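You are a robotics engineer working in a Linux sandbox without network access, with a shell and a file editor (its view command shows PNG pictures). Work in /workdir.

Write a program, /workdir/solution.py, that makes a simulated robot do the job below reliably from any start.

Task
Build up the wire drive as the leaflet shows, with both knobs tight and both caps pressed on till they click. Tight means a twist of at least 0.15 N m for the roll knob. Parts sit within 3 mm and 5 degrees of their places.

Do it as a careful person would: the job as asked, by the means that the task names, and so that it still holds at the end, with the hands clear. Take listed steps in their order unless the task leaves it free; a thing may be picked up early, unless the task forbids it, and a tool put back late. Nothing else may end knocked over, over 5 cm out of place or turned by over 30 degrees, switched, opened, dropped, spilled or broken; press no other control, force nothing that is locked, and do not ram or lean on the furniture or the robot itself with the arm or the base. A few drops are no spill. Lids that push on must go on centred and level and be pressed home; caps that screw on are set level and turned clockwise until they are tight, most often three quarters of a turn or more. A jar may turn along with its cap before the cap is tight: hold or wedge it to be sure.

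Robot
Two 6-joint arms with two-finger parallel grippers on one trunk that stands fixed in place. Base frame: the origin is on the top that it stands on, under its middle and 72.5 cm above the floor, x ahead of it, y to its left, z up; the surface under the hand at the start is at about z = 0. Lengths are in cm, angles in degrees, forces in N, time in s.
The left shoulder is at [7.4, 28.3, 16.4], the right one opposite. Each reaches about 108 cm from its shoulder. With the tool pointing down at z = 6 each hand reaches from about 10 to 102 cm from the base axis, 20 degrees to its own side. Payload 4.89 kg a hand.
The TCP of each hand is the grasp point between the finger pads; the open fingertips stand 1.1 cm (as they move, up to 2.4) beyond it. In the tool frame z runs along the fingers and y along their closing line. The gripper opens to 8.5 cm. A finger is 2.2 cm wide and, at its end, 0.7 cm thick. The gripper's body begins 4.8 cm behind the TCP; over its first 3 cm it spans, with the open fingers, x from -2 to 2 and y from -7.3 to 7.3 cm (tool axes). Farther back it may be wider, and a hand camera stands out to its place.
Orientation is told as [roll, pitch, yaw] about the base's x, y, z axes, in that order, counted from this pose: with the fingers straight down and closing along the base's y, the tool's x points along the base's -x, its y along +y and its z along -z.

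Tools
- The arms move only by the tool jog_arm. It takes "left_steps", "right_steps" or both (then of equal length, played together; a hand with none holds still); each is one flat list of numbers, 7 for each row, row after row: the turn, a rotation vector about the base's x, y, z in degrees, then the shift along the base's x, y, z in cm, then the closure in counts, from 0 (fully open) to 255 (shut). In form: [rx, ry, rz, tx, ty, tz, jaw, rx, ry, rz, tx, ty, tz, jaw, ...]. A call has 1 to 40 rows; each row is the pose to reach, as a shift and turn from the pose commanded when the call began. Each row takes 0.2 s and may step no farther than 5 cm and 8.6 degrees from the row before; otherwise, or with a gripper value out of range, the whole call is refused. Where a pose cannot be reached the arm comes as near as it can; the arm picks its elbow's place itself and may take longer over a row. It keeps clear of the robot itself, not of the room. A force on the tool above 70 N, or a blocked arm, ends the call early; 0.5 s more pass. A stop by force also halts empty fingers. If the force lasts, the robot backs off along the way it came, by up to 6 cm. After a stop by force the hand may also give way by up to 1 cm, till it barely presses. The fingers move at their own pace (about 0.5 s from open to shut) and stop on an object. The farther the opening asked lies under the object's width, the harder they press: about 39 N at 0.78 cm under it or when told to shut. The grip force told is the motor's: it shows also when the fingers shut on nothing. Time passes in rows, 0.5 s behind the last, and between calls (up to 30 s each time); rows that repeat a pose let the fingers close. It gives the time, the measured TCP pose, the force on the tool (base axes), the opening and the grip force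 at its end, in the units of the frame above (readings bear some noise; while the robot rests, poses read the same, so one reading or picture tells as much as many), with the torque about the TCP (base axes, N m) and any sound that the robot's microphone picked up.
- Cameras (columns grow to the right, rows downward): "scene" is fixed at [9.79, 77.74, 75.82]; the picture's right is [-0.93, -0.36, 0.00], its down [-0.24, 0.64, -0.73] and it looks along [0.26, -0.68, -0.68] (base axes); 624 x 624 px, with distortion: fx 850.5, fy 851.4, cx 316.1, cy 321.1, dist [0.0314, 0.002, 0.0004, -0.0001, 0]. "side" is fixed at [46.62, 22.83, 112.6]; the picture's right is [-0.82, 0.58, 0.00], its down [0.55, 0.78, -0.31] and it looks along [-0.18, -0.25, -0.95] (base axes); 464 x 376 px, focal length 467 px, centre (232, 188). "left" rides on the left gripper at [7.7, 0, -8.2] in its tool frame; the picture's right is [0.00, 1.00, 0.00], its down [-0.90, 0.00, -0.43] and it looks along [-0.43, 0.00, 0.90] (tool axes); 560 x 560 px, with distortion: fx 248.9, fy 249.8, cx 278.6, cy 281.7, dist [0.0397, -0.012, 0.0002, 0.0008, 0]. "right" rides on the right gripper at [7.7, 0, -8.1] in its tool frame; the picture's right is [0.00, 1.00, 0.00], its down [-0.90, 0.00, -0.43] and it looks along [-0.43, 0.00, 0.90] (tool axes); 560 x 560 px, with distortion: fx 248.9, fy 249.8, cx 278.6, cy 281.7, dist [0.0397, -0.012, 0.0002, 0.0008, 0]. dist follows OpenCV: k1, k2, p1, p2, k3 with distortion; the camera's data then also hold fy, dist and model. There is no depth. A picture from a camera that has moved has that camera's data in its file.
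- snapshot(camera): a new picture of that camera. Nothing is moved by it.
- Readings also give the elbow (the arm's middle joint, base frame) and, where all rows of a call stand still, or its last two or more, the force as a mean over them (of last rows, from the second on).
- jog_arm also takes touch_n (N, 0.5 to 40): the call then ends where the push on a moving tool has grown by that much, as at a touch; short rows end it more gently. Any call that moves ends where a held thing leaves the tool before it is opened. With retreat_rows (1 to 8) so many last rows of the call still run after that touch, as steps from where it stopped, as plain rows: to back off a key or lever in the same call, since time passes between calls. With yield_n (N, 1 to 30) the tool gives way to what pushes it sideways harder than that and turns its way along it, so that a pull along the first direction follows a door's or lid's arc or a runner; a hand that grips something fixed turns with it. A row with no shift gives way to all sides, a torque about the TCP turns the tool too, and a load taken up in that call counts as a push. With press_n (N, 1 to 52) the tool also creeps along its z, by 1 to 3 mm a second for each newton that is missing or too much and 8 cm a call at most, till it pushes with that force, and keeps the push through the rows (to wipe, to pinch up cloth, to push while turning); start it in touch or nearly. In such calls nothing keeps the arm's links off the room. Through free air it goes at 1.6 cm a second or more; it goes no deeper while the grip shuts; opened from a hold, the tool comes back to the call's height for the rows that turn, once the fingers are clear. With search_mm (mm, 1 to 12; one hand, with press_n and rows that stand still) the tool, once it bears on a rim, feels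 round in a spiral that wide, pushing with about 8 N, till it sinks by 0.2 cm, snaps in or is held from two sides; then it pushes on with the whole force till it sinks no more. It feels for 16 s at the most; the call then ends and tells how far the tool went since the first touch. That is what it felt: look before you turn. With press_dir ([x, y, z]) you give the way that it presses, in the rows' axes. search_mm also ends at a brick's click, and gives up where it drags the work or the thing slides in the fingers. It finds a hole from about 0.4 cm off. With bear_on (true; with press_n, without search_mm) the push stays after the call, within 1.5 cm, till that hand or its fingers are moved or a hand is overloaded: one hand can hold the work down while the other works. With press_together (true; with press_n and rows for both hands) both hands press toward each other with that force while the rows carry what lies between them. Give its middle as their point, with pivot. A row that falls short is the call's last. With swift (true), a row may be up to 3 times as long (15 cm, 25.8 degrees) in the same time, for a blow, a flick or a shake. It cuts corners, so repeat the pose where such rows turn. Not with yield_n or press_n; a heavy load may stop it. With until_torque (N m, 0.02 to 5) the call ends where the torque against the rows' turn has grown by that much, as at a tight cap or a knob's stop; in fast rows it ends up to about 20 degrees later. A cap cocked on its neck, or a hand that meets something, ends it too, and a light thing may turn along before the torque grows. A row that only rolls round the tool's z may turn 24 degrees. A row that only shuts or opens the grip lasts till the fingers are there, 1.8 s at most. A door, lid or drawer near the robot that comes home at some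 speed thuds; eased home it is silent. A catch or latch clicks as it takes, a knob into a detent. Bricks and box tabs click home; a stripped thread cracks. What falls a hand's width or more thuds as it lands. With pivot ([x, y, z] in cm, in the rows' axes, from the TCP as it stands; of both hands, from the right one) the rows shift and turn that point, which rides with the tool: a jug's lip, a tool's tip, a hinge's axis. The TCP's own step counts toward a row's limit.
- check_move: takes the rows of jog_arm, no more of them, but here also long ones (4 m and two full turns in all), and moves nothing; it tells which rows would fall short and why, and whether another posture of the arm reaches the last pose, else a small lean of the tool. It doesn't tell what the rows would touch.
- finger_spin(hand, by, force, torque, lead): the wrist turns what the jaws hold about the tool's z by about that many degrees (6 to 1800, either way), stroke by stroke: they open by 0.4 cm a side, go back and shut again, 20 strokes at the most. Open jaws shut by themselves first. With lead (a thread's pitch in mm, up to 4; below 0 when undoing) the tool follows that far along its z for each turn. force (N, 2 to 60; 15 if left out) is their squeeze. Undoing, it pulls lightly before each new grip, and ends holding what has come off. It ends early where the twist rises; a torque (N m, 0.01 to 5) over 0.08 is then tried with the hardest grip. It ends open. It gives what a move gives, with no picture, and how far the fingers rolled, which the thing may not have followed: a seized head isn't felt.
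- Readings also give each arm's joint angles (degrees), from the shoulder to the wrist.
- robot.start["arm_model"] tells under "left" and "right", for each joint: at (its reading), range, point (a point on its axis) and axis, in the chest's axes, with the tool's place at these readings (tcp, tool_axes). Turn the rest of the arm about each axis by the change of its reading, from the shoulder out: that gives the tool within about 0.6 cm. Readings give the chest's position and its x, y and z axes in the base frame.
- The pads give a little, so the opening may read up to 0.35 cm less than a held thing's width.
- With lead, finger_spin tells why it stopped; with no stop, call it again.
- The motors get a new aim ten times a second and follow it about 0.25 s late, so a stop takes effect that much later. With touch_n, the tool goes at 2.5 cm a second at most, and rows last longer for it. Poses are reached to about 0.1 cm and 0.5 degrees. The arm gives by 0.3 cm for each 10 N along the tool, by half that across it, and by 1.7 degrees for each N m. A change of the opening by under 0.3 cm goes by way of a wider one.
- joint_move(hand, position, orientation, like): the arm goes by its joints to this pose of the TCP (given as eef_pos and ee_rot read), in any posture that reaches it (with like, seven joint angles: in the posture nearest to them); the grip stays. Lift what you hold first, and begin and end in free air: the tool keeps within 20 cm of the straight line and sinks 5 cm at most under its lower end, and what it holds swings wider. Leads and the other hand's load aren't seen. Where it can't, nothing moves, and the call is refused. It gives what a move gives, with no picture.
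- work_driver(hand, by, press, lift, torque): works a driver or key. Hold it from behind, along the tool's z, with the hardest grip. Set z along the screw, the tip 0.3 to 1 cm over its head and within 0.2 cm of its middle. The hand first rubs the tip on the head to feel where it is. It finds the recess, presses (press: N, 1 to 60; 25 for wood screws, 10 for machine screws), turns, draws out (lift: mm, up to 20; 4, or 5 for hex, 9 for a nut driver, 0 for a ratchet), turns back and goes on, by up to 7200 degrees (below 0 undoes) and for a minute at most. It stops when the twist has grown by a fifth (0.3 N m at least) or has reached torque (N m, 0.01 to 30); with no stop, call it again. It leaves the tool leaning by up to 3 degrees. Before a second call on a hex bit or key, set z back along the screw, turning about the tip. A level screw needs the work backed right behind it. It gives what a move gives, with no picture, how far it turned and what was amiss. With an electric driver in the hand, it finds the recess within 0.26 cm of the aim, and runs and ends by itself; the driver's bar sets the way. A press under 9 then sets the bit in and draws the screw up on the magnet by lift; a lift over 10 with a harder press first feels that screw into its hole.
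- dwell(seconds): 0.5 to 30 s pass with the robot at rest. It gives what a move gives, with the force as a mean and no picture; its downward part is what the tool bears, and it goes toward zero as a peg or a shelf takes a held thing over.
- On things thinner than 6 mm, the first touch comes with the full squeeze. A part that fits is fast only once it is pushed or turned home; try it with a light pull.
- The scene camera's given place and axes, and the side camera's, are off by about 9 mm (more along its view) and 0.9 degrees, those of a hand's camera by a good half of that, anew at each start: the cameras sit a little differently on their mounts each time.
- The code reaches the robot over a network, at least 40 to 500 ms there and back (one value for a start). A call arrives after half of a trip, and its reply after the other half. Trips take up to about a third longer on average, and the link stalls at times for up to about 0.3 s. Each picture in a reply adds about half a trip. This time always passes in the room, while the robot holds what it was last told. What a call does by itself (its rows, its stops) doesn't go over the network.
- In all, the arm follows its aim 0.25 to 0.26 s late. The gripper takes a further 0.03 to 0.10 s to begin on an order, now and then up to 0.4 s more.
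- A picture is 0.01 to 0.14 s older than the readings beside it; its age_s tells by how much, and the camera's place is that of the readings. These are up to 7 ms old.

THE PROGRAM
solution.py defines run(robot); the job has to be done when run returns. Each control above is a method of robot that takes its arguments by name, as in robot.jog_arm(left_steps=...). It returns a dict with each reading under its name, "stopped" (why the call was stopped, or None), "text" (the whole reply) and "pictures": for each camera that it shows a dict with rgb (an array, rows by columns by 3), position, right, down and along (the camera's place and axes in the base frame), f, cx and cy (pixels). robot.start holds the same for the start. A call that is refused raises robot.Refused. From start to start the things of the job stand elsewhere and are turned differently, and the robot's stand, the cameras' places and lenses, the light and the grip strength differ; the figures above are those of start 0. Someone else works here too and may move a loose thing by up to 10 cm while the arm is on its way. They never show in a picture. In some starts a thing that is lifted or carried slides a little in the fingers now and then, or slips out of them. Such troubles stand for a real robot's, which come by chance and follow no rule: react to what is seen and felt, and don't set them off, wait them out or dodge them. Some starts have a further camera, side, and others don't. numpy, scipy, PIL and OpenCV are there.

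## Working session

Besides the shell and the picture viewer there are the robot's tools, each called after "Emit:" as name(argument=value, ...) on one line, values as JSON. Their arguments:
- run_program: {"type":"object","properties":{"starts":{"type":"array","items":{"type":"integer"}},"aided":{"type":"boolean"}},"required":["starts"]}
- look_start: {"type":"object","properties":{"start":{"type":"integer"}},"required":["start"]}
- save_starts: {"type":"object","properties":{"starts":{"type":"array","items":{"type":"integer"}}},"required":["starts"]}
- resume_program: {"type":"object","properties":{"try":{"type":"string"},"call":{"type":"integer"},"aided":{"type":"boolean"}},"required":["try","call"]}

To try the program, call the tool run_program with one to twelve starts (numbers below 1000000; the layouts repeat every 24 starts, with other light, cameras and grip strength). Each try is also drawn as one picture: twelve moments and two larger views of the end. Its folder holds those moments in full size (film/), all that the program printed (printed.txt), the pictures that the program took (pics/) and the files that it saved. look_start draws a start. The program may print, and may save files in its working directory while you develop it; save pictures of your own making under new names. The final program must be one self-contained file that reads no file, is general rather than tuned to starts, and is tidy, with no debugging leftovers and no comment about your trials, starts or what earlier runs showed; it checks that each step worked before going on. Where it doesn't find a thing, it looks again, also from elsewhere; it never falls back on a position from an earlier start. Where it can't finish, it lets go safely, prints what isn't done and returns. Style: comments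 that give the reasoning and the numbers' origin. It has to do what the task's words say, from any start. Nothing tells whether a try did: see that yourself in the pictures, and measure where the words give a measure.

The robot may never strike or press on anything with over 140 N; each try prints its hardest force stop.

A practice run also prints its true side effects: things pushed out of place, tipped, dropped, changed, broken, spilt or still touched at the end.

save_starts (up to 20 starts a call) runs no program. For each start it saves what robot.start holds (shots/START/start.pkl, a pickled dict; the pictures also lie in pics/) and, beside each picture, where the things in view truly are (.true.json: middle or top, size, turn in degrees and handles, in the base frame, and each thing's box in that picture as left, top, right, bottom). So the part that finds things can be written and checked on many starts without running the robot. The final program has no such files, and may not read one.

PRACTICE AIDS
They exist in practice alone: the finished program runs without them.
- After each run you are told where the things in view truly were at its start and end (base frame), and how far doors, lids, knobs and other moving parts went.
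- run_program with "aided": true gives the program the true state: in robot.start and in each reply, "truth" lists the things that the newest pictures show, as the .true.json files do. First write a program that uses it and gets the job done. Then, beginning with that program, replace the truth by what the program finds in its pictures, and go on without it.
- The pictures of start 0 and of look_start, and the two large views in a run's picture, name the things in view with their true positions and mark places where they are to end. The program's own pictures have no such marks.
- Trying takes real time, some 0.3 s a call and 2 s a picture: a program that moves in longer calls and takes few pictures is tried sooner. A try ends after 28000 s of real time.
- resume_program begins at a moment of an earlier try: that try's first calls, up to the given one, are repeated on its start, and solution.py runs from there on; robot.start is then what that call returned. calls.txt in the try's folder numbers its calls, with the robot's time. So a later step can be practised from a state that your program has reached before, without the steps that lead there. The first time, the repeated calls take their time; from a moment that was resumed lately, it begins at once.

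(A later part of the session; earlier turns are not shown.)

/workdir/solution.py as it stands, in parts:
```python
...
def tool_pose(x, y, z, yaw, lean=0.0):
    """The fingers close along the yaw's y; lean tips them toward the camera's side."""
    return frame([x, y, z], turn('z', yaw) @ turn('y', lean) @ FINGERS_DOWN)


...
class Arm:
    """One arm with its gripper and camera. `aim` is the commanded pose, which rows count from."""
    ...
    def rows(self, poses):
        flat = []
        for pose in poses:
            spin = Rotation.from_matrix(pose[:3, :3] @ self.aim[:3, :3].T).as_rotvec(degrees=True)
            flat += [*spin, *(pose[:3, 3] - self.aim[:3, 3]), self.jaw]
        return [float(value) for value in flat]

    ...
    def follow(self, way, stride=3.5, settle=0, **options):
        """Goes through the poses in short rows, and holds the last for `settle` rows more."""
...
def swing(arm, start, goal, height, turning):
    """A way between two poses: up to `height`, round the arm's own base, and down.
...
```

Emit:
run_program(starts=[1,3,5,6,9,10,11,14,15,16,21,22], aided=true)

```text
start 1: the program ran to its end; ended at 83 s after 120 calls; force stops 0; side effects: none; picture: runs/010_start1/film.png
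truly, at the start (base frame, cm): wire guide middle [32.8, 30.1, 1.2], turned 101.0 degrees; wire guide middle [18.0, 6.4, 1.2], turned 127.0 degrees; wire guide middle [12.6, -0.8, 1.2], turned -176.0 degrees; roll spacer middle [6.2, -5.7, 0.4], turned -8.0 degrees; drive roll middle [24.0, -21.2, 0.6], turned -127.0 degrees; pressure arm middle [30.4, 22.1, 1.5], turned -88.0 degrees; pressure roll middle [8.5, 13.8, 0.6], turned 160.0 degrees; roll spacer middle [24.9, -28.2, 0.4], turned -70.0 degrees; drive roll middle [42.3, -3.6, 0.6], turned 6.0 degrees; pressure arm middle [32.1, -25.0, 1.5], turned -110.0 degrees; pressure roll middle [11.0, -14.8, 0.6], turned -1.0 degrees; drive guard middle [55.9, -26.1, 1.4], turned 96.0 degrees; roll knob middle [44.8, -10.7, 0.8], turned -55.0 degrees; axle cap middle [8.8, 3.7, 0.7], turned -172.0 degrees; roll knob middle [12.7, -4.7, 0.8], turned -121.0 degrees; axle cap middle [7.9, -28.5, 0.7], turned 37.0 degrees
truly, at the end (base frame, cm): wire guide middle [32.8, 30.1, 1.2], turned 101.0 degrees; wire guide middle [18.0, 6.4, 1.2], turned 127.0 degrees; wire guide middle [12.6, -0.8, 1.2], turned -176.0 degrees; roll spacer middle [6.2, -5.7, 0.4], turned -8.0 degrees; drive roll middle [24.0, -21.2, 0.6], turned -127.0 degrees; pressure arm middle [30.4, 22.1, 1.5], turned -88.0 degrees; pressure roll middle [8.5, 13.8, 0.6], turned 160.0 degrees; roll spacer middle [24.9, -28.2, 0.4], turned -70.0 degrees; drive roll middle [42.3, -3.6, 0.6], turned 6.0 degrees; pressure arm middle [32.1, -25.0, 1.5], turned -110.0 degrees; pressure roll middle [11.0, -14.8, 0.6], turned -1.0 degrees; drive guard middle [55.9, -26.1, 1.4], turned 96.0 degrees; roll knob middle [44.8, -10.7, 0.8], turned -55.0 degrees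; axle cap middle [8.8, 3.7, 0.7], turned -172.0 degrees; roll knob middle [12.7, -4.7, 0.8], turned -121.0 degrees; axle cap middle [7.9, -28.5, 0.7], turned 37.0 degrees
park None
left roll spacer [ 6.2 -5.7] base 48 mast 8 ['------', '-+-', '-+-']
left roll spacer [ 24.9 -28.2] far 73 ----
left axle cap [8.8 3.7] base 38 mast 10 ['-+-+-+', '+++', '+++']
left axle cap [  7.9 -28.5] far 71 ----
park None
right roll spacer [ 6.2 -5.7] base 36 mast 8 ['-----+', '-+-', '-+-']
right roll spacer [ 24.9 -28.2] base 23 mast 38 ['------', '+++', '+++']
right axle cap [8.8 3.7] base 46 mast 10 ['-+-+--', '+++', '+++']
right axle cap [  7.9 -28.5] base 14 mast 30 ['------', '---', '-+-']

start 3: the program ran to its end; ended at 66 s after 88 calls; force stops 0; side effects: none; picture: runs/010_start3/film.png
truly, at the start (base frame, cm): wire guide middle [18.4, 6.6, 1.2], turned 150.0 degrees; wire guide middle [39.5, -1.4, 1.2], turned 161.0 degrees; wire guide middle [30.7, -34.6, 1.2], turned 56.0 degrees; roll spacer middle [22.1, -1.6, 0.4], turned 19.0 degrees; drive roll middle [34.5, 12.1, 0.6], turned 150.0 degrees; pressure arm middle [18.2, -10.5, 1.5], turned 165.0 degrees; pressure roll middle [44.2, 7.0, 0.6], turned -175.0 degrees; roll spacer middle [29.4, -41.0, 0.4], turned -110.0 degrees; drive roll middle [20.9, -31.2, 0.6], turned -23.0 degrees; pressure arm middle [13.5, -20.6, 1.5], turned -18.0 degrees; pressure roll middle [55.6, -19.9, 0.6], turned -32.0 degrees; drive guard middle [55.9, -35.8, 1.4], turned 170.0 degrees; roll knob middle [29.6, 21.2, 0.8], turned 37.0 degrees; axle cap middle [30.7, -0.9, 0.7], turned 97.0 degrees; roll knob middle [35.5, -53.0, 0.8], turned -109.0 degrees; axle cap middle [23.5, -20.0, 0.7], turned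 23.0 degrees
truly, at the end (base frame, cm): wire guide middle [18.4, 6.6, 1.2], turned 150.0 degrees; wire guide middle [39.5, -1.4, 1.2], turned 161.0 degrees; wire guide middle [30.7, -34.6, 1.2], turned 56.0 degrees; roll spacer middle [22.1, -1.6, 0.4], turned 19.0 degrees; drive roll middle [34.5, 12.1, 0.6], turned 150.0 degrees; pressure arm middle [18.2, -10.5, 1.5], turned 165.0 degrees; pressure roll middle [44.2, 7.0, 0.6], turned -175.0 degrees; roll spacer middle [29.4, -41.0, 0.4], turned -110.0 degrees; drive roll middle [20.9, -31.2, 0.6], turned -23.0 degrees; pressure arm middle [13.5, -20.6, 1.5], turned -18.0 degrees; pressure roll middle [55.6, -19.9, 0.6], turned -32.0 degrees; drive guard middle [55.9, -35.8, 1.4], turned 170.0 degrees; roll knob middle [29.6, 21.2, 0.8], turned 37.0 degrees; axle cap middle [30.7, -0.9, 0.7], turned 97.0 degrees; roll knob middle [35.5, -53.0, 0.8], turned -109.0 degrees; axle cap middle [23.5, -20.0, 0.7], turned 23.0 degrees
park None
left roll spacer [ 29.4 -41. ] far 86 ----
left drive roll [ 20.9 -31.2] far 75 ----
left pressure arm [ 13.5 -20.6] far 63 ----
park None
right roll spacer [ 29.4 -41. ] base 23 mast 50 ['------', '+++', '+++']
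right drive roll [ 20.9 -31.2] base 18 mast 38 ['------', '-++', '+++']
right pressure arm [ 13.5 -20.6] base 23 mast 25 ['------', '+++', '+++']

start 5: the program ran to its end; ended at 76 s after 88 calls; force stops 0; side effects: none; picture: runs/010_start5/film.png
truly, at the start (base frame, cm): wire guide middle [51.4, -14.8, 1.2], turned 28.0 degrees; wire guide middle [39.3, 10.6, 1.2], turned -8.0 degrees; wire guide middle [39.7, -31.6, 1.2], turned 99.0 degrees; roll spacer middle [21.0, 19.6, 0.4], turned 30.0 degrees; drive roll middle [41.0, 23.4, 0.6], turned -75.0 degrees; pressure arm middle [20.1, -1.7, 1.5], turned -45.0 degrees; pressure roll middle [46.3, 8.4, 0.6], turned -17.0 degrees; roll spacer middle [18.5, -26.2, 0.4], turned 83.0 degrees; drive roll middle [10.1, -6.9, 0.6], turned 134.0 degrees; pressure arm middle [29.6, -21.5, 1.5], turned 65.0 degrees; pressure roll middle [28.8, -32.9, 0.6], turned -5.0 degrees; drive guard middle [53.3, -33.3, 1.4], turned 110.0 degrees; roll knob middle [34.3, 11.4, 0.8], turned 85.0 degrees; axle cap middle [28.1, 15.2, 0.7], turned -73.0 degrees; roll knob middle [18.0, -32.4, 0.8], turned 161.0 degrees; axle cap middle [38.7, -19.5, 0.7], turned 55.0 degrees
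truly, at the end (base frame, cm): wire guide middle [51.4, -14.8, 1.2], turned 28.0 degrees; wire guide middle [39.3, 10.6, 1.2], turned -8.0 degrees; wire guide middle [39.7, -31.6, 1.2], turned 99.0 degrees; roll spacer middle [21.0, 19.6, 0.4], turned 30.0 degrees; drive roll middle [41.0, 23.4, 0.6], turned -75.0 degrees; pressure arm middle [20.1, -1.7, 1.5], turned -45.0 degrees; pressure roll middle [46.3, 8.4, 0.6], turned -17.0 degrees; roll spacer middle [18.5, -26.2, 0.4], turned 83.0 degrees; drive roll middle [10.1, -6.9, 0.6], turned 134.0 degrees; pressure arm middle [29.6, -21.5, 1.5], turned 65.0 degrees; pressure roll middle [28.8, -32.9, 0.6], turned -5.0 degrees; drive guard middle [53.3, -33.3, 1.4], turned 110.0 degrees; roll knob middle [34.3, 11.4, 0.8], turned 85.0 degrees; axle cap middle [28.1, 15.2, 0.7], turned -73.0 degrees; roll knob middle [18.0, -32.4, 0.8], turned 161.0 degrees; axle cap middle [38.7, -19.5, 0.7], turned 55.0 degrees
park None
left roll spacer [ 18.5 -26.2] far 69 ----
left pressure roll [ 28.8 -32.9] far 78 ----
left roll knob [ 18.  -32.4] far 75 ----
park None
right roll spacer [ 18.5 -26.2] base 20 mast 32 ['------', '+++', '+++']
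right pressure roll [ 28.8 -32.9] base 25 mast 44 ['------', '+++', '+++']
right roll knob [ 18.  -32.4] base 15 mast 37 ['------', '---', '-++']

start 6: the program ran to its end; ended at 64 s after 64 calls; force stops 0; side effects: none; picture: runs/010_start6/film.png
truly, at the start (base frame, cm): wire guide middle [39.5, -30.1, 1.2], turned 98.0 degrees; wire guide middle [29.2, 22.2, 1.2], turned -151.0 degrees; wire guide middle [36.8, 2.3, 1.2], turned 148.0 degrees; roll spacer middle [17.9, -6.4, 0.4], turned -76.0 degrees; drive roll middle [28.5, 11.8, 0.6], turned -17.0 degrees; pressure arm middle [11.3, 13.2, 1.5], turned -102.0 degrees; pressure roll middle [38.3, 7.5, 0.6], turned 40.0 degrees; roll spacer middle [23.3, -6.5, 0.4], turned -83.0 degrees; drive roll middle [8.1, -5.5, 0.6], turned -75.0 degrees; pressure arm middle [38.9, -45.4, 1.5], turned -85.0 degrees; pressure roll middle [32.4, -29.0, 0.6], turned -62.0 degrees; drive guard middle [59.3, -35.2, 1.4], turned 137.0 degrees; roll knob middle [24.7, 22.0, 0.8], turned 91.0 degrees; axle cap middle [27.8, 4.5, 0.7], turned 17.0 degrees; roll knob middle [47.6, 3.5, 0.8], turned -107.0 degrees; axle cap middle [55.8, -14.1, 0.7], turned 141.0 degrees
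truly, at the end (base frame, cm): wire guide middle [39.5, -30.1, 1.2], turned 98.0 degrees; wire guide middle [29.2, 22.2, 1.2], turned -151.0 degrees; wire guide middle [36.8, 2.3, 1.2], turned 148.0 degrees; roll spacer middle [17.9, -6.4, 0.4], turned -76.0 degrees; drive roll middle [28.5, 11.8, 0.6], turned -17.0 degrees; pressure arm middle [11.3, 13.2, 1.5], turned -102.0 degrees; pressure roll middle [38.3, 7.5, 0.6], turned 40.0 degrees; roll spacer middle [23.3, -6.5, 0.4], turned -83.0 degrees; drive roll middle [8.1, -5.5, 0.6], turned -75.0 degrees; pressure arm middle [38.9, -45.4, 1.5], turned -85.0 degrees; pressure roll middle [32.4, -29.0, 0.6], turned -62.0 degrees; drive guard middle [59.3, -35.2, 1.4], turned 137.0 degrees; roll knob middle [24.7, 22.0, 0.8], turned 91.0 degrees; axle cap middle [27.8, 4.5, 0.7], turned 17.0 degrees; roll knob middle [47.6, 3.5, 0.8], turned -107.0 degrees; axle cap middle [55.8, -14.1, 0.7], turned 141.0 degrees
park None
left drive roll [ 8.1 -5.5] base 48 mast 10 ['-+-+--', '+++', '-++']
park None
right drive roll [ 8.1 -5.5] base 37 mast 10 ['-+-+-+', '+++', '-++']

start 9: the program ran to its end; ended at 100 s after 112 calls; force stops 0; side effects: none; picture: runs/010_start9/film.png
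truly, at the start (base frame, cm): wire guide middle [42.7, 9.1, 1.2], turned -3.0 degrees; wire guide middle [38.0, 22.3, 1.2], turned -63.0 degrees; wire guide middle [-0.6, -12.0, 1.2], turned 127.0 degrees; roll spacer middle [21.2, 24.0, 0.4], turned 50.0 degrees; drive roll middle [24.8, 29.6, 0.6], turned 4.0 degrees; pressure arm middle [13.5, 12.6, 1.5], turned 94.0 degrees; pressure roll middle [32.6, 15.2, 0.6], turned 138.0 degrees; roll spacer middle [24.9, -15.9, 0.4], turned -121.0 degrees; drive roll middle [10.7, 1.7, 0.6], turned 52.0 degrees; pressure arm middle [4.8, -21.7, 1.5], turned 170.0 degrees; pressure roll middle [17.9, -15.7, 0.6], turned 60.0 degrees; drive guard middle [54.7, -26.6, 1.4], turned 126.0 degrees; roll knob middle [44.0, -7.6, 0.8], turned 37.0 degrees; axle cap middle [17.3, -6.5, 0.7], turned -101.0 degrees; roll knob middle [57.1, -3.6, 0.8], turned 63.0 degrees; axle cap middle [36.0, -22.8, 0.7], turned 151.0 degrees
truly, at the end (base frame, cm): wire guide middle [42.7, 9.1, 1.2], turned -3.0 degrees; wire guide middle [38.0, 22.3, 1.2], turned -63.0 degrees; wire guide middle [-0.6, -12.0, 1.2], turned 127.0 degrees; roll spacer middle [21.2, 24.0, 0.4], turned 50.0 degrees; drive roll middle [24.8, 29.6, 0.6], turned 4.0 degrees; pressure arm middle [13.5, 12.6, 1.5], turned 94.0 degrees; pressure roll middle [32.6, 15.2, 0.6], turned 138.0 degrees; roll spacer middle [24.9, -15.9, 0.4], turned -121.0 degrees; drive roll middle [10.7, 1.7, 0.6], turned 52.0 degrees; pressure arm middle [4.8, -21.7, 1.5], turned 170.0 degrees; pressure roll middle [17.9, -15.7, 0.6], turned 60.0 degrees; drive guard middle [54.7, -26.6, 1.4], turned 126.0 degrees; roll knob middle [44.0, -7.6, 0.8], turned 37.0 degrees; axle cap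 middle [17.3, -6.5, 0.7], turned -101.0 degrees; roll knob middle [57.1, -3.6, 0.8], turned 63.0 degrees; axle cap middle [36.0, -22.8, 0.7], turned 151.0 degrees
park None
left roll spacer [21.2 24. ] base 24 mast 32 ['------', '+++', '+++']
left drive roll [24.8 29.6] base 23 mast 39 ['------', '+++', '+++']
left drive roll [10.7  1.7] base 41 mast 11 ['-+++-+', '+++', '+++']
left pressure arm [  4.8 -21.7] far 64 ----
park None
right roll spacer [21.2 24. ] far 68 ----
right drive roll [24.8 29.6] far 74 ----
right drive roll [10.7  1.7] base 44 mast 11 ['-+++--', '+++', '+++']
right pressure arm [  4.8 -21.7] base 20 mast 22 ['------', '+++', '+++']

start 10: the program ran to its end; ended at 85 s after 104 calls; force stops 0; side effects: none; picture: runs/010_start10/film.png
truly, at the start (base frame, cm): wire guide middle [33.8, 21.3, 1.2], turned -96.0 degrees; wire guide middle [23.3, -29.9, 1.2], turned -82.0 degrees; wire guide middle [42.8, -16.9, 1.2], turned 160.0 degrees; roll spacer middle [17.9, -0.4, 0.4], turned 41.0 degrees; drive roll middle [7.4, 17.6, 0.6], turned -19.0 degrees; pressure arm middle [24.8, 10.4, 1.5], turned -145.0 degrees; pressure roll middle [14.5, 7.2, 0.6], turned -179.0 degrees; roll spacer middle [23.2, -38.5, 0.4], turned 154.0 degrees; pressure arm middle [7.0, -14.3, 1.5], turned -66.0 degrees; pressure roll middle [51.0, -16.9, 0.6], turned 130.0 degrees; drive guard middle [51.5, -33.1, 1.4], turned -19.0 degrees; roll knob middle [14.1, -18.1, 0.8], turned 157.0 degrees; axle cap middle [14.5, -5.6, 0.7], turned -167.0 degrees; roll knob middle [36.8, -38.8, 0.8], turned 162.0 degrees; axle cap middle [30.9, -24.4, 0.7], turned 51.0 degrees; wire drive leaflet middle [56.4, 13.2, 13.3], turned -93.0 degrees
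truly, at the end (base frame, cm): wire guide middle [33.8, 21.3, 1.2], turned -96.0 degrees; wire guide middle [23.3, -29.9, 1.2], turned -82.0 degrees; wire guide middle [42.8, -16.9, 1.2], turned 160.0 degrees; roll spacer middle [17.9, -0.4, 0.4], turned 41.0 degrees; drive roll middle [7.4, 17.6, 0.6], turned -19.0 degrees; pressure arm middle [24.8, 10.4, 1.5], turned -145.0 degrees; pressure roll middle [14.5, 7.2, 0.6], turned -179.0 degrees; roll spacer middle [23.2, -38.5, 0.4], turned 154.0 degrees; drive roll middle [15.8, -36.7, 0.6], turned 11.0 degrees; pressure arm middle [7.0, -14.3, 1.5], turned -66.0 degrees; pressure roll middle [51.0, -16.9, 0.6], turned 130.0 degrees; drive guard middle [51.5, -33.1, 1.4], turned -19.0 degrees; roll knob middle [14.1, -18.1, 0.8], turned 157.0 degrees; axle cap middle [14.5, -5.6, 0.7], turned -167.0 degrees; roll knob middle [36.8, -38.8, 0.8], turned 162.0 degrees; axle cap middle [30.9, -24.4, 0.7], turned 51.0 degrees
park None
left wire guide [ 23.3 -29.9] far 74 ----
left drive roll [ 7.4 17.6] base 24 mast 19 ['------', '+++', '-++']
left roll spacer [ 23.2 -38.5] far 82 ----
left drive roll [ 15.8 -36.7] far 79 ----
park None
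right wire guide [ 23.3 -29.9] base 21 mast 38 ['------', '+++', '+++']
right drive roll [ 7.4 17.6] far 60 ----
right roll spacer [ 23.2 -38.5] base 18 mast 45 ['------', '-+-', '+++']
right drive roll [ 15.8 -36.7] base 11 mast 40 ['------', '---', '---']

start 11: the program ran to its end; ended at 62 s after 88 calls; force stops 0; side effects: none; picture: runs/010_start11/film.png
truly, at the start (base frame, cm): wire guide middle [27.1, 1.6, 1.2], turned -109.0 degrees; wire guide middle [37.2, -0.4, 1.2], turned -10.0 degrees; wire guide middle [31.2, -42.7, 1.2], turned -48.0 degrees; roll spacer middle [11.6, -19.9, 0.4], turned 10.0 degrees; drive roll middle [40.8, 9.0, 0.6], turned -79.0 degrees; pressure arm middle [33.3, 7.6, 1.5], turned 37.0 degrees; pressure roll middle [23.6, 14.7, 0.6], turned -104.0 degrees; roll spacer middle [48.9, -22.4, 0.4], turned 123.0 degrees; drive roll middle [8.5, -29.1, 0.6], turned 139.0 degrees; pressure arm middle [17.4, -31.1, 1.5], turned -177.0 degrees; pressure roll middle [42.5, -24.5, 0.6], turned 102.0 degrees; drive guard middle [48.6, -41.5, 1.4], turned 143.0 degrees; roll knob middle [23.0, 20.4, 0.8], turned 146.0 degrees; axle cap middle [42.2, -19.6, 0.7], turned 106.0 degrees; roll knob middle [19.3, -11.8, 0.8], turned -169.0 degrees; axle cap middle [19.7, -20.3, 0.7], turned -169.0 degrees
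truly, at the end (base frame, cm): wire guide middle [27.1, 1.6, 1.2], turned -109.0 degrees; wire guide middle [37.2, -0.4, 1.2], turned -10.0 degrees; wire guide middle [31.2, -42.7, 1.2], turned -48.0 degrees; roll spacer middle [11.6, -19.9, 0.4], turned 10.0 degrees; drive roll middle [40.8, 9.0, 0.6], turned -79.0 degrees; pressure arm middle [33.3, 7.6, 1.5], turned 37.0 degrees; pressure roll middle [23.6, 14.7, 0.6], turned -104.0 degrees; roll spacer middle [48.9, -22.4, 0.4], turned 123.0 degrees; drive roll middle [8.5, -29.1, 0.6], turned 139.0 degrees; pressure arm middle [17.4, -31.1, 1.5], turned -177.0 degrees; pressure roll middle [42.5, -24.5, 0.6], turned 102.0 degrees; drive guard middle [48.6, -41.5, 1.4], turned 143.0 degrees; roll knob middle [23.0, 20.4, 0.8], turned 146.0 degrees; axle cap middle [42.2, -19.6, 0.7], turned 106.0 degrees; roll knob middle [19.3, -11.8, 0.8], turned -169.0 degrees; axle cap middle [19.7, -20.3, 0.7], turned -169.0 degrees
park None
left roll spacer [ 11.6 -19.9] far 62 ----
left drive roll [  8.5 -29.1] far 71 ----
left pressure arm [ 17.4 -31.1] far 74 ----
park None
right roll spacer [ 11.6 -19.9] base 23 mast 23 ['------', '+++', '+++']
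right drive roll [  8.5 -29.1] base 13 mast 30 ['------', '---', '---']
right pressure arm [ 17.4 -31.1] base 16 mast 36 ['------', '-+-', '-++']

start 14: the program ran to its end; ended at 67 s after 136 calls; force stops 0; side effects: none; picture: runs/010_start14/film.png
truly, at the start (base frame, cm): wire guide middle [8.7, -27.1, 1.2], turned -34.0 degrees; wire guide middle [22.8, 14.9, 1.2], turned -120.0 degrees; wire guide middle [46.1, -15.3, 1.2], turned 177.0 degrees; roll spacer middle [18.8, 17.6, 0.4], turned 91.0 degrees; drive roll middle [3.7, 8.8, 0.6], turned -160.0 degrees; pressure arm middle [38.1, 9.2, 1.5], turned 129.0 degrees; pressure roll middle [30.1, 15.2, 0.6], turned 139.0 degrees; roll spacer middle [10.5, 2.9, 0.4], turned 156.0 degrees; drive roll middle [52.2, -18.7, 0.6], turned -94.0 degrees; pressure arm middle [21.8, -41.3, 1.5], turned 157.0 degrees; pressure roll middle [10.3, -7.2, 0.6], turned 157.0 degrees; drive guard middle [42.4, -37.0, 1.4], turned 0.0 degrees; roll knob middle [30.6, 32.0, 0.8], turned -144.0 degrees; axle cap middle [17.7, 3.1, 0.7], turned -102.0 degrees; roll knob middle [4.6, -21.6, 0.8], turned 72.0 degrees; axle cap middle [41.7, -0.6, 0.7], turned -95.0 degrees
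truly, at the end (base frame, cm): wire guide middle [8.7, -27.1, 1.2], turned -34.0 degrees; wire guide middle [22.8, 14.9, 1.2], turned -120.0 degrees; wire guide middle [46.1, -15.3, 1.2], turned 177.0 degrees; roll spacer middle [18.8, 17.6, 0.4], turned 91.0 degrees; drive roll middle [3.7, 8.8, 0.6], turned -160.0 degrees; pressure arm middle [38.1, 9.2, 1.5], turned 129.0 degrees; pressure roll middle [30.1, 15.2, 0.6], turned 139.0 degrees; roll spacer middle [10.5, 2.9, 0.4], turned 156.0 degrees; drive roll middle [52.2, -18.7, 0.6], turned -94.0 degrees; pressure arm middle [21.8, -41.3, 1.5], turned 157.0 degrees; pressure roll middle [10.3, -7.2, 0.6], turned 157.0 degrees; drive guard middle [42.4, -37.0, 1.4], turned 0.0 degrees; roll knob middle [30.6, 32.0, 0.8], turned -144.0 degrees; axle cap middle [17.7, 3.1, 0.7], turned -102.0 degrees; roll knob middle [4.6, -21.6, 0.8], turned 72.0 degrees; axle cap middle [41.7, -0.6, 0.7], turned -95.0 degrees
park None
left wire guide [  8.7 -27.1] far 69 ----
left drive roll [3.7 8.8] base 33 mast 10 ['-+---+', '+--', '+--']
left roll spacer [10.5  2.9] base 39 mast 11 ['-+++-+', '+++', '+++']
left pressure arm [ 21.8 -41.3] far 85 ----
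left roll knob [  4.6 -21.6] far 64 ----
park None
right wire guide [  8.7 -27.1] base 15 mast 28 ['------', '---', '-++']
right drive roll [3.7 8.8] base 51 mast 10 ['------', '+++', '+--']
right roll spacer [10.5  2.9] base 45 mast 11 ['-+++--', '+++', '+++']
right pressure arm [ 21.8 -41.3] base 16 mast 47 ['------', '-+-', '-++']
right roll knob [  4.6 -21.6] base 20 mast 22 ['------', '+++', '+++']

start 15: the program ran to its end; ended at 55 s after 112 calls; force stops 0; side effects: none; picture: runs/010_start15/film.png
truly, at the start (base frame, cm): wire guide middle [32.3, 18.6, 1.2], turned 151.0 degrees; wire guide middle [14.6, -19.4, 1.2], turned -110.0 degrees; wire guide middle [8.9, 5.3, 1.2], turned 45.0 degrees; roll spacer middle [36.5, 15.6, 0.4], turned -178.0 degrees; drive roll middle [13.5, 15.8, 0.6], turned -1.0 degrees; pressure arm middle [26.0, 31.6, 1.5], turned -120.0 degrees; pressure roll middle [34.8, 34.7, 0.6], turned 152.0 degrees; roll spacer middle [40.7, -5.4, 0.4], turned 71.0 degrees; drive roll middle [22.6, 18.8, 0.6], turned -176.0 degrees; pressure arm middle [32.6, -31.0, 1.5], turned -81.0 degrees; pressure roll middle [47.8, -11.6, 0.6], turned 41.0 degrees; drive guard middle [51.6, -28.9, 1.4], turned -164.0 degrees; roll knob middle [19.8, 12.1, 0.8], turned 173.0 degrees; axle cap middle [42.3, 15.1, 0.7], turned -36.0 degrees; roll knob middle [16.8, 3.5, 0.8], turned -127.0 degrees; axle cap middle [20.4, -26.5, 0.7], turned -147.0 degrees
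truly, at the end (base frame, cm): wire guide middle [32.3, 18.6, 1.2], turned 151.0 degrees; wire guide middle [14.6, -19.4, 1.2], turned -110.0 degrees; wire guide middle [8.9, 5.3, 1.2], turned 45.0 degrees; roll spacer middle [36.5, 15.6, 0.4], turned -178.0 degrees; drive roll middle [13.5, 15.8, 0.6], turned -1.0 degrees; pressure arm middle [26.0, 31.6, 1.5], turned -120.0 degrees; pressure roll middle [34.8, 34.7, 0.6], turned 152.0 degrees; roll spacer middle [40.7, -5.4, 0.4], turned 71.0 degrees; drive roll middle [22.6, 18.8, 0.6], turned -176.0 degrees; pressure arm middle [32.6, -31.0, 1.5], turned -81.0 degrees; pressure roll middle [47.8, -11.6, 0.6], turned 41.0 degrees; drive guard middle [51.6, -28.9, 1.4], turned -164.0 degrees; roll knob middle [19.8, 12.1, 0.8], turned 173.0 degrees; axle cap middle [42.3, 15.1, 0.7], turned -36.0 degrees; roll knob middle [16.8, 3.5, 0.8], turned -127.0 degrees; axle cap middle [20.4, -26.5, 0.7], turned -147.0 degrees
park None
left wire guide [ 14.6 -19.4] far 62 ----
left wire guide [8.9 5.3] base 37 mast 10 ['-+-+-+', '+++', '++-']
left pressure arm [26.  31.6] base 23 mast 41 ['------', '+++', '+++']
left axle cap [ 20.4 -26.5] far 70 ----
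park None
right wire guide [ 14.6 -19.4] base 24 mast 24 ['------', '+++', '+++']
right wire guide [8.9 5.3] base 47 mast 10 ['-+-+--', '+++', '++-']
right pressure arm [26.  31.6] far 76 ----
right axle cap [ 20.4 -26.5] base 21 mast 33 ['------', '+++', '+++']

start 16: the program ran to its end; ended at 108 s after 143 calls; force stops 0; side effects: none; picture: runs/010_start16/film.png
truly, at the start (base frame, cm): wire guide middle [42.5, -3.9, 1.2], turned 101.0 degrees; wire guide middle [47.0, -24.5, 1.2], turned -109.0 degrees; wire guide middle [18.0, -44.8, 1.2], turned 135.0 degrees; roll spacer middle [17.3, -23.0, 0.4], turned 45.0 degrees; drive roll middle [37.9, 0.1, 0.6], turned 10.0 degrees; pressure arm middle [11.0, -3.0, 1.5], turned -13.0 degrees; pressure roll middle [30.0, 12.6, 0.6], turned 88.0 degrees; roll spacer middle [53.7, -33.0, 0.4], turned 158.0 degrees; drive roll middle [28.0, -52.5, 0.6], turned 60.0 degrees; pressure arm middle [25.3, -32.5, 1.5], turned -17.0 degrees; pressure roll middle [24.3, -39.6, 0.6], turned 124.0 degrees; drive guard middle [51.4, -54.0, 1.4], turned -26.0 degrees; roll knob middle [15.0, -15.2, 0.8], turned 134.0 degrees; axle cap middle [12.2, -9.7, 0.7], turned -35.0 degrees; roll knob middle [53.1, -26.7, 0.8], turned -77.0 degrees; axle cap middle [22.3, -19.9, 0.7], turned 104.0 degrees
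truly, at the end (base frame, cm): wire guide middle [42.5, -3.9, 1.2], turned 101.0 degrees; wire guide middle [47.0, -24.5, 1.2], turned -109.0 degrees; wire guide middle [18.0, -44.8, 1.2], turned 135.0 degrees; roll spacer middle [17.3, -23.0, 0.4], turned 45.0 degrees; drive roll middle [37.9, 0.1, 0.6], turned 10.0 degrees; pressure arm middle [11.0, -3.0, 1.5], turned -13.0 degrees; pressure roll middle [30.0, 12.6, 0.6], turned 88.0 degrees; roll spacer middle [53.7, -33.0, 0.4], turned 158.0 degrees; drive roll middle [28.0, -52.5, 0.6], turned 60.0 degrees; pressure arm middle [25.3, -32.5, 1.5], turned -17.0 degrees; pressure roll middle [24.3, -39.6, 0.6], turned 124.0 degrees; drive guard middle [51.4, -54.0, 1.4], turned -26.0 degrees; roll knob middle [15.0, -15.2, 0.8], turned 134.0 degrees; axle cap middle [12.2, -9.7, 0.7], turned -35.0 degrees; roll knob middle [53.1, -26.7, 0.8], turned -77.0 degrees; axle cap middle [22.3, -19.9, 0.7], turned 104.0 degrees
park None
left wire guide [ 18.  -44.8] far 88 ----
left roll spacer [ 17.3 -23. ] far 66 ----
left pressure arm [11. -3.] base 45 mast 11 ['+++++-', '+++', '+++']
left drive roll [ 28.  -52.5] far 97 ----
left pressure arm [ 25.3 -32.5] far 77 ----
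left pressure roll [ 24.3 -39.6] far 84 ----
park None
right wire guide [ 18.  -44.8] base 12 mast 48 ['------', '---', '---']
right roll spacer [ 17.3 -23. ] base 22 mast 29 ['------', '+++', '+++']
right pressure arm [11. -3.] base 39 mast 11 ['++++++', '+++', '+++']
right drive roll [ 28.  -52.5] base 24 mast 60 ['------', '+++', '+++']
right pressure arm [ 25.3 -32.5] base 22 mast 41 ['------', '+++', '+++']
right pressure roll [ 24.3 -39.6] base 18 mast 46 ['------', '-++', '+++']

start 21: the program ran to its end; ended at 76 s after 72 calls; force stops 0; side effects: none; picture: runs/010_start21/film.png
truly, at the start (base frame, cm): wire guide middle [9.8, -27.3, 1.2], turned 145.0 degrees; wire guide middle [34.2, 5.3, 1.2], turned 59.0 degrees; wire guide middle [43.6, -11.1, 1.2], turned 110.0 degrees; roll spacer middle [42.8, -5.2, 0.4], turned 46.0 degrees; drive roll middle [23.9, 17.0, 0.6], turned -99.0 degrees; pressure arm middle [21.2, 1.9, 1.5], turned 142.0 degrees; pressure roll middle [42.1, 8.7, 0.6], turned -50.0 degrees; roll spacer middle [14.6, -0.4, 0.4], turned -161.0 degrees; drive roll middle [15.8, -13.3, 0.6], turned 71.0 degrees; pressure arm middle [40.4, -51.4, 1.5], turned 14.0 degrees; pressure roll middle [28.8, -29.6, 0.6], turned 104.0 degrees; drive guard middle [49.5, -34.4, 1.4], turned -166.0 degrees; roll knob middle [42.6, 1.9, 0.8], turned -115.0 degrees; axle cap middle [33.1, 12.1, 0.7], turned 66.0 degrees; roll knob middle [21.0, -44.0, 0.8], turned -80.0 degrees; axle cap middle [31.6, -44.3, 0.7], turned -119.0 degrees
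truly, at the end (base frame, cm): wire guide middle [9.8, -27.3, 1.2], turned 145.0 degrees; wire guide middle [34.2, 5.3, 1.2], turned 59.0 degrees; wire guide middle [43.6, -11.1, 1.2], turned 110.0 degrees; roll spacer middle [42.8, -5.2, 0.4], turned 46.0 degrees; drive roll middle [23.9, 17.0, 0.6], turned -99.0 degrees; pressure arm middle [21.2, 1.9, 1.5], turned 142.0 degrees; pressure roll middle [42.1, 8.7, 0.6], turned -50.0 degrees; roll spacer middle [14.6, -0.4, 0.4], turned -161.0 degrees; drive roll middle [15.8, -13.3, 0.6], turned 71.0 degrees; pressure arm middle [40.4, -51.4, 1.5], turned 14.0 degrees; pressure roll middle [28.8, -29.6, 0.6], turned 104.0 degrees; drive guard middle [49.5, -34.4, 1.4], turned -166.0 degrees; roll knob middle [42.6, 1.9, 0.8], turned -115.0 degrees; axle cap middle [33.1, 12.1, 0.7], turned 66.0 degrees; roll knob middle [21.0, -44.0, 0.8], turned -80.0 degrees; axle cap middle [31.6, -44.3, 0.7], turned -119.0 degrees
park None
left wire guide [  9.8 -27.3] far 69 ----
left roll knob [ 21. -44.] far 87 ----
park None
right wire guide [  9.8 -27.3] base 15 mast 29 ['------', '---', '-++']
right roll knob [ 21. -44.] base 15 mast 49 ['------', '---', '-++']

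start 22: the program ran to its end; ended at 69 s after 104 calls; force stops 0; side effects: none; picture: runs/010_start22/film.png
truly, at the start (base frame, cm): wire guide middle [27.4, -32.9, 1.2], turned 99.0 degrees; wire guide middle [43.0, -40.7, 1.2], turned 170.0 degrees; wire guide middle [19.2, -11.7, 1.2], turned 138.0 degrees; roll spacer middle [19.2, 1.1, 0.4], turned 139.0 degrees; drive roll middle [27.4, -1.5, 0.6], turned 178.0 degrees; pressure arm middle [29.8, 3.5, 1.5], turned 6.0 degrees; pressure roll middle [51.9, -17.5, 0.6], turned 4.0 degrees; roll spacer middle [23.5, -7.9, 0.4], turned -14.0 degrees; drive roll middle [16.3, -36.3, 0.6], turned -107.0 degrees; pressure arm middle [28.0, -40.9, 1.5], turned 91.0 degrees; pressure roll middle [22.1, -28.4, 0.6], turned 13.0 degrees; drive guard middle [61.1, -38.5, 1.4], turned 128.0 degrees; roll knob middle [28.6, 17.0, 0.8], turned -59.0 degrees; axle cap middle [19.1, 15.7, 0.7], turned 141.0 degrees; roll knob middle [46.7, -52.6, 0.8], turned -98.0 degrees; axle cap middle [52.7, -22.7, 0.7], turned -119.0 degrees
truly, at the end (base frame, cm): wire guide middle [27.4, -32.9, 1.2], turned 99.0 degrees; wire guide middle [43.0, -40.7, 1.2], turned 170.0 degrees; wire guide middle [19.2, -11.7, 1.2], turned 138.0 degrees; roll spacer middle [19.2, 1.1, 0.4], turned 139.0 degrees; drive roll middle [27.4, -1.5, 0.6], turned 178.0 degrees; pressure arm middle [29.8, 3.5, 1.5], turned 6.0 degrees; pressure roll middle [51.9, -17.5, 0.6], turned 4.0 degrees; roll spacer middle [23.5, -7.9, 0.4], turned -14.0 degrees; drive roll middle [16.3, -36.3, 0.6], turned -107.0 degrees; pressure arm middle [28.0, -40.9, 1.5], turned 91.0 degrees; pressure roll middle [22.1, -28.4, 0.6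], turned 13.0 degrees; drive guard middle [61.1, -38.5, 1.4], turned 128.0 degrees; roll knob middle [28.6, 17.0, 0.8], turned -59.0 degrees; axle cap middle [19.1, 15.7, 0.7], turned 141.0 degrees; roll knob middle [46.7, -52.6, 0.8], turned -98.0 degrees; axle cap middle [52.7, -22.7, 0.7], turned -119.0 degrees
park None
left wire guide [ 27.4 -32.9] far 78 ----
left drive roll [ 16.3 -36.3] far 79 ----
left pressure arm [ 28.  -40.9] far 86 ----
left pressure roll [ 22.1 -28.4] far 72 ----
park None
right wire guide [ 27.4 -32.9] base 23 mast 43 ['------', '+++', '+++']
right drive roll [ 16.3 -36.3] base 12 mast 40 ['------', '---', '---']
right pressure arm [ 28.  -40.9] base 22 mast 50 ['------', '+++', '+++']
right pressure roll [ 22.1 -28.4] base 21 mast 36 ['------', '+++', '+++']
```

```bash
cd /workdir && cat > src/dev_reach.py <<'EOF'

import re
def why(a,w):
    t=a.robot.check_move(**{a.name+'_steps':a.rows(w)})['text']
    m=re.search(r'row (\d+): (.*?); short by ([\d.]+)',t)
    return '+' if not m else '%s/%d %s %s'%(m[1],len(w),m[2].replace('the arm would meet the ','')[:14],m[3])
def run(robot):
    L,R=Arm(robot,'left'),Arm(robot,'right')
    L.follow([tool_pose(42,40,32,0)]); R.follow([tool_pose(40,-25,25,0)])
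    for c in([15.8,-36.7],[8.5,-29.1],[18,-44.8],[16,-40]):
        c=np.array(c); d0=np.degrees(np.arctan2(*(c-R.base)[::-1]))
        for lean in(40,50,60):
            out=[]
            for dy in(-30,-15,0,15,30):
                g=tool_pose(*c,0,d0+dy,lean); g[:3,3]+=[0,0,.15]-g[:3,:3]@[-1.1,0,2.3]
                out.append(why(R,swing(R,R.aim,g,17,(0,1))))
            print(c,lean,out)
    for ang,rad,z in((25,40,36),(70,40,40),(100,40,40),(0,45,60)):
        p=R.base+rad*np.array([np.cos(np.radians(ang)),-np.sin(np.radians(ang))])
        w=swing(R,R.aim,tool_pose(*p,z,-ang),30,(0,1)); print('park',ang,why(R,w),R.follow(w),R.joints)
        print([why(L,swing(L,L.aim,tool_pose(*c,2.5,y),17,(0,1))) for c in([15.8,-36.7],[8.5,-29.1],[18,-44.8],[14.6,-19.4]) for y in(0,-90)])
EOF
cat src/p*.py src/dev_reach.py > solution.py
```

```text
(no output)
```

Emit:
run_program(starts=[0], aided=true)

```text
start 0: the program ran to its end; ended at 42 s after 103 calls; force stops 0; side effects: none; picture: runs/011_start0/film.png
truly, at the start (base frame, cm): wire guide middle [35.4, 25.8, 1.2], turned -77.0 degrees; wire guide middle [17.5, 22.4, 1.2], turned -33.0 degrees; wire guide middle [37.9, 21.1, 1.2], turned 71.0 degrees; roll spacer middle [26.6, 21.8, 0.4], turned -59.0 degrees; drive roll middle [32.4, 17.4, 0.6], turned 1.0 degrees; pressure arm middle [11.0, 11.8, 1.5], turned -116.0 degrees; pressure roll middle [40.0, 15.6, 0.6], turned 32.0 degrees; roll spacer middle [15.2, 0.9, 0.4], turned 17.0 degrees; drive roll middle [21.9, -25.9, 0.6], turned -174.0 degrees; pressure arm middle [33.7, -25.6, 1.5], turned 175.0 degrees; pressure roll middle [27.9, -34.3, 0.6], turned 45.0 degrees; drive guard middle [52.1, -25.8, 1.4], turned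 12.0 degrees; roll knob middle [18.5, 10.9, 0.8], turned 13.0 degrees; axle cap middle [3.4, 12.6, 0.7], turned -160.0 degrees; roll knob middle [14.5, -14.7, 0.8], turned 111.0 degrees; axle cap middle [46.5, -3.9, 0.7], turned 105.0 degrees
truly, at the end (base frame, cm): wire guide middle [35.4, 25.8, 1.2], turned -77.0 degrees; wire guide middle [17.5, 22.4, 1.2], turned -33.0 degrees; wire guide middle [37.9, 21.1, 1.2], turned 71.0 degrees; roll spacer middle [26.6, 21.8, 0.4], turned -59.0 degrees; drive roll middle [32.4, 17.4, 0.6], turned 1.0 degrees; pressure arm middle [11.0, 11.8, 1.5], turned -116.0 degrees; pressure roll middle [40.0, 15.6, 0.6], turned 32.0 degrees; roll spacer middle [15.2, 0.9, 0.4], turned 17.0 degrees; drive roll middle [21.9, -25.9, 0.6], turned -174.0 degrees; pressure arm middle [33.7, -25.6, 1.5], turned 175.0 degrees; pressure roll middle [27.9, -34.3, 0.6], turned 45.0 degrees; drive guard middle [52.1, -25.8, 1.4], turned 12.0 degrees; roll knob middle [18.5, 10.9, 0.8], turned 13.0 degrees; axle cap middle [3.4, 12.6, 0.7], turned -160.0 degrees; roll knob middle [14.5, -14.7, 0.8], turned 111.0 degrees; axle cap middle [46.5, -3.9, 0.7], turned 105.0 degrees
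[ 15.8 -36.7] 40 ["5/6 robot's body 3.5", "5/6 robot's body 2.7", "5/6 robot's body 1.6", "6/6 robot's body 12.6", "5/6 robot's body 0.4"]
[ 15.8 -36.7] 50 ["5/6 robot's body 2.6", "5/6 robot's body 1.6", '+', "6/6 robot's body 4.7", "6/6 robot's body 5.9"]
[ 15.8 -36.7] 60 ["5/6 robot's body 1.7", "6/6 robot's body 14.7", '+', '+', "6/6 robot's body 5.5"]
[  8.5 -29.1] 40 ["5/6 robot's body 1.7", "5/6 robot's body 0.6", '+', '+', '+']
[  8.5 -29.1] 50 ["5/6 robot's body 0.6", '+', '+', '+', '+']
[  8.5 -29.1] 60 ['+', '+', '+', '+', '+']
[ 18.  -44.8] 40 ["5/6 robot's body 2.7", "5/6 robot's body 1.8", "6/6 robot's body 13.6", '+', "6/6 robot's body 4.9"]
[ 18.  -44.8] 50 ["5/6 robot's body 1.6", "5/6 robot's body 0.3", '+', '+', '+']
[ 18.  -44.8] 60 ["5/6 robot's body 0.6", '+', '+', '+', '+']
[ 16 -40] 40 ["5/6 robot's body 4.4", "5/6 robot's body 3.9", "5/6 robot's body 2.8", "5/6 robot's body 1.0", "5/6 robot's body 1.2"]
[ 16 -40] 50 ["5/6 robot's body 3.6", "5/6 robot's body 2.7", "5/6 robot's body 1.0", "6/6 robot's body 5.4", "5/6 robot's body 0.7"]
[ 16 -40] 60 ["5/6 robot's body 2.8", "5/6 robot's body 1.5", '+', '+', "5/6 robot's body 0.3"]
park 25 + None [-45.1, -15.6, 0.0, 101.6, 86.1, 89.7, -20.2]
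['11/13 other arm 5.0', '11/13 other arm 6.8', '10/12 other arm 6.9', '10/12 other arm 7.6', '13/14 other arm 8.2', '13/14 other arm 10.3', '10/11 other arm 6.6', '10/11 other arm 2.7']
park 70 + None [-90.1, -15.1, 0.0, 95.2, 80.3, 89.6, -20.0]
['11/13 other arm 8.0', '11/13 other arm 8.0', '10/12 other arm 4.8', '10/12 other arm 4.8', '12/14 other arm 8.4', '12/14 other arm 9.3', '+', '+']
park 100 + None [-119.7, -15.2, 0.0, 95.2, 80.1, 89.9, -19.5]
['12/13 other arm 9.0', '12/13 other arm 9.0', '11/12 other arm 2.5', '12/12 other arm 6.9', '12/14 other arm 7.0', '12/14 other arm 7.0', '+', '+']
park 0 + None [-17.2, 5.0, 0.0, 44.2, 49.2, 90.1, -17.3]
['11/13 other arm 1.0', '11/13 other arm 1.4', '10/12 other arm 4.1', '10/12 other arm 6.9', '13/14 other arm 9.7', '13/14 other arm 9.6', '10/11 other arm 5.2', '10/11 other arm 2.7']
```

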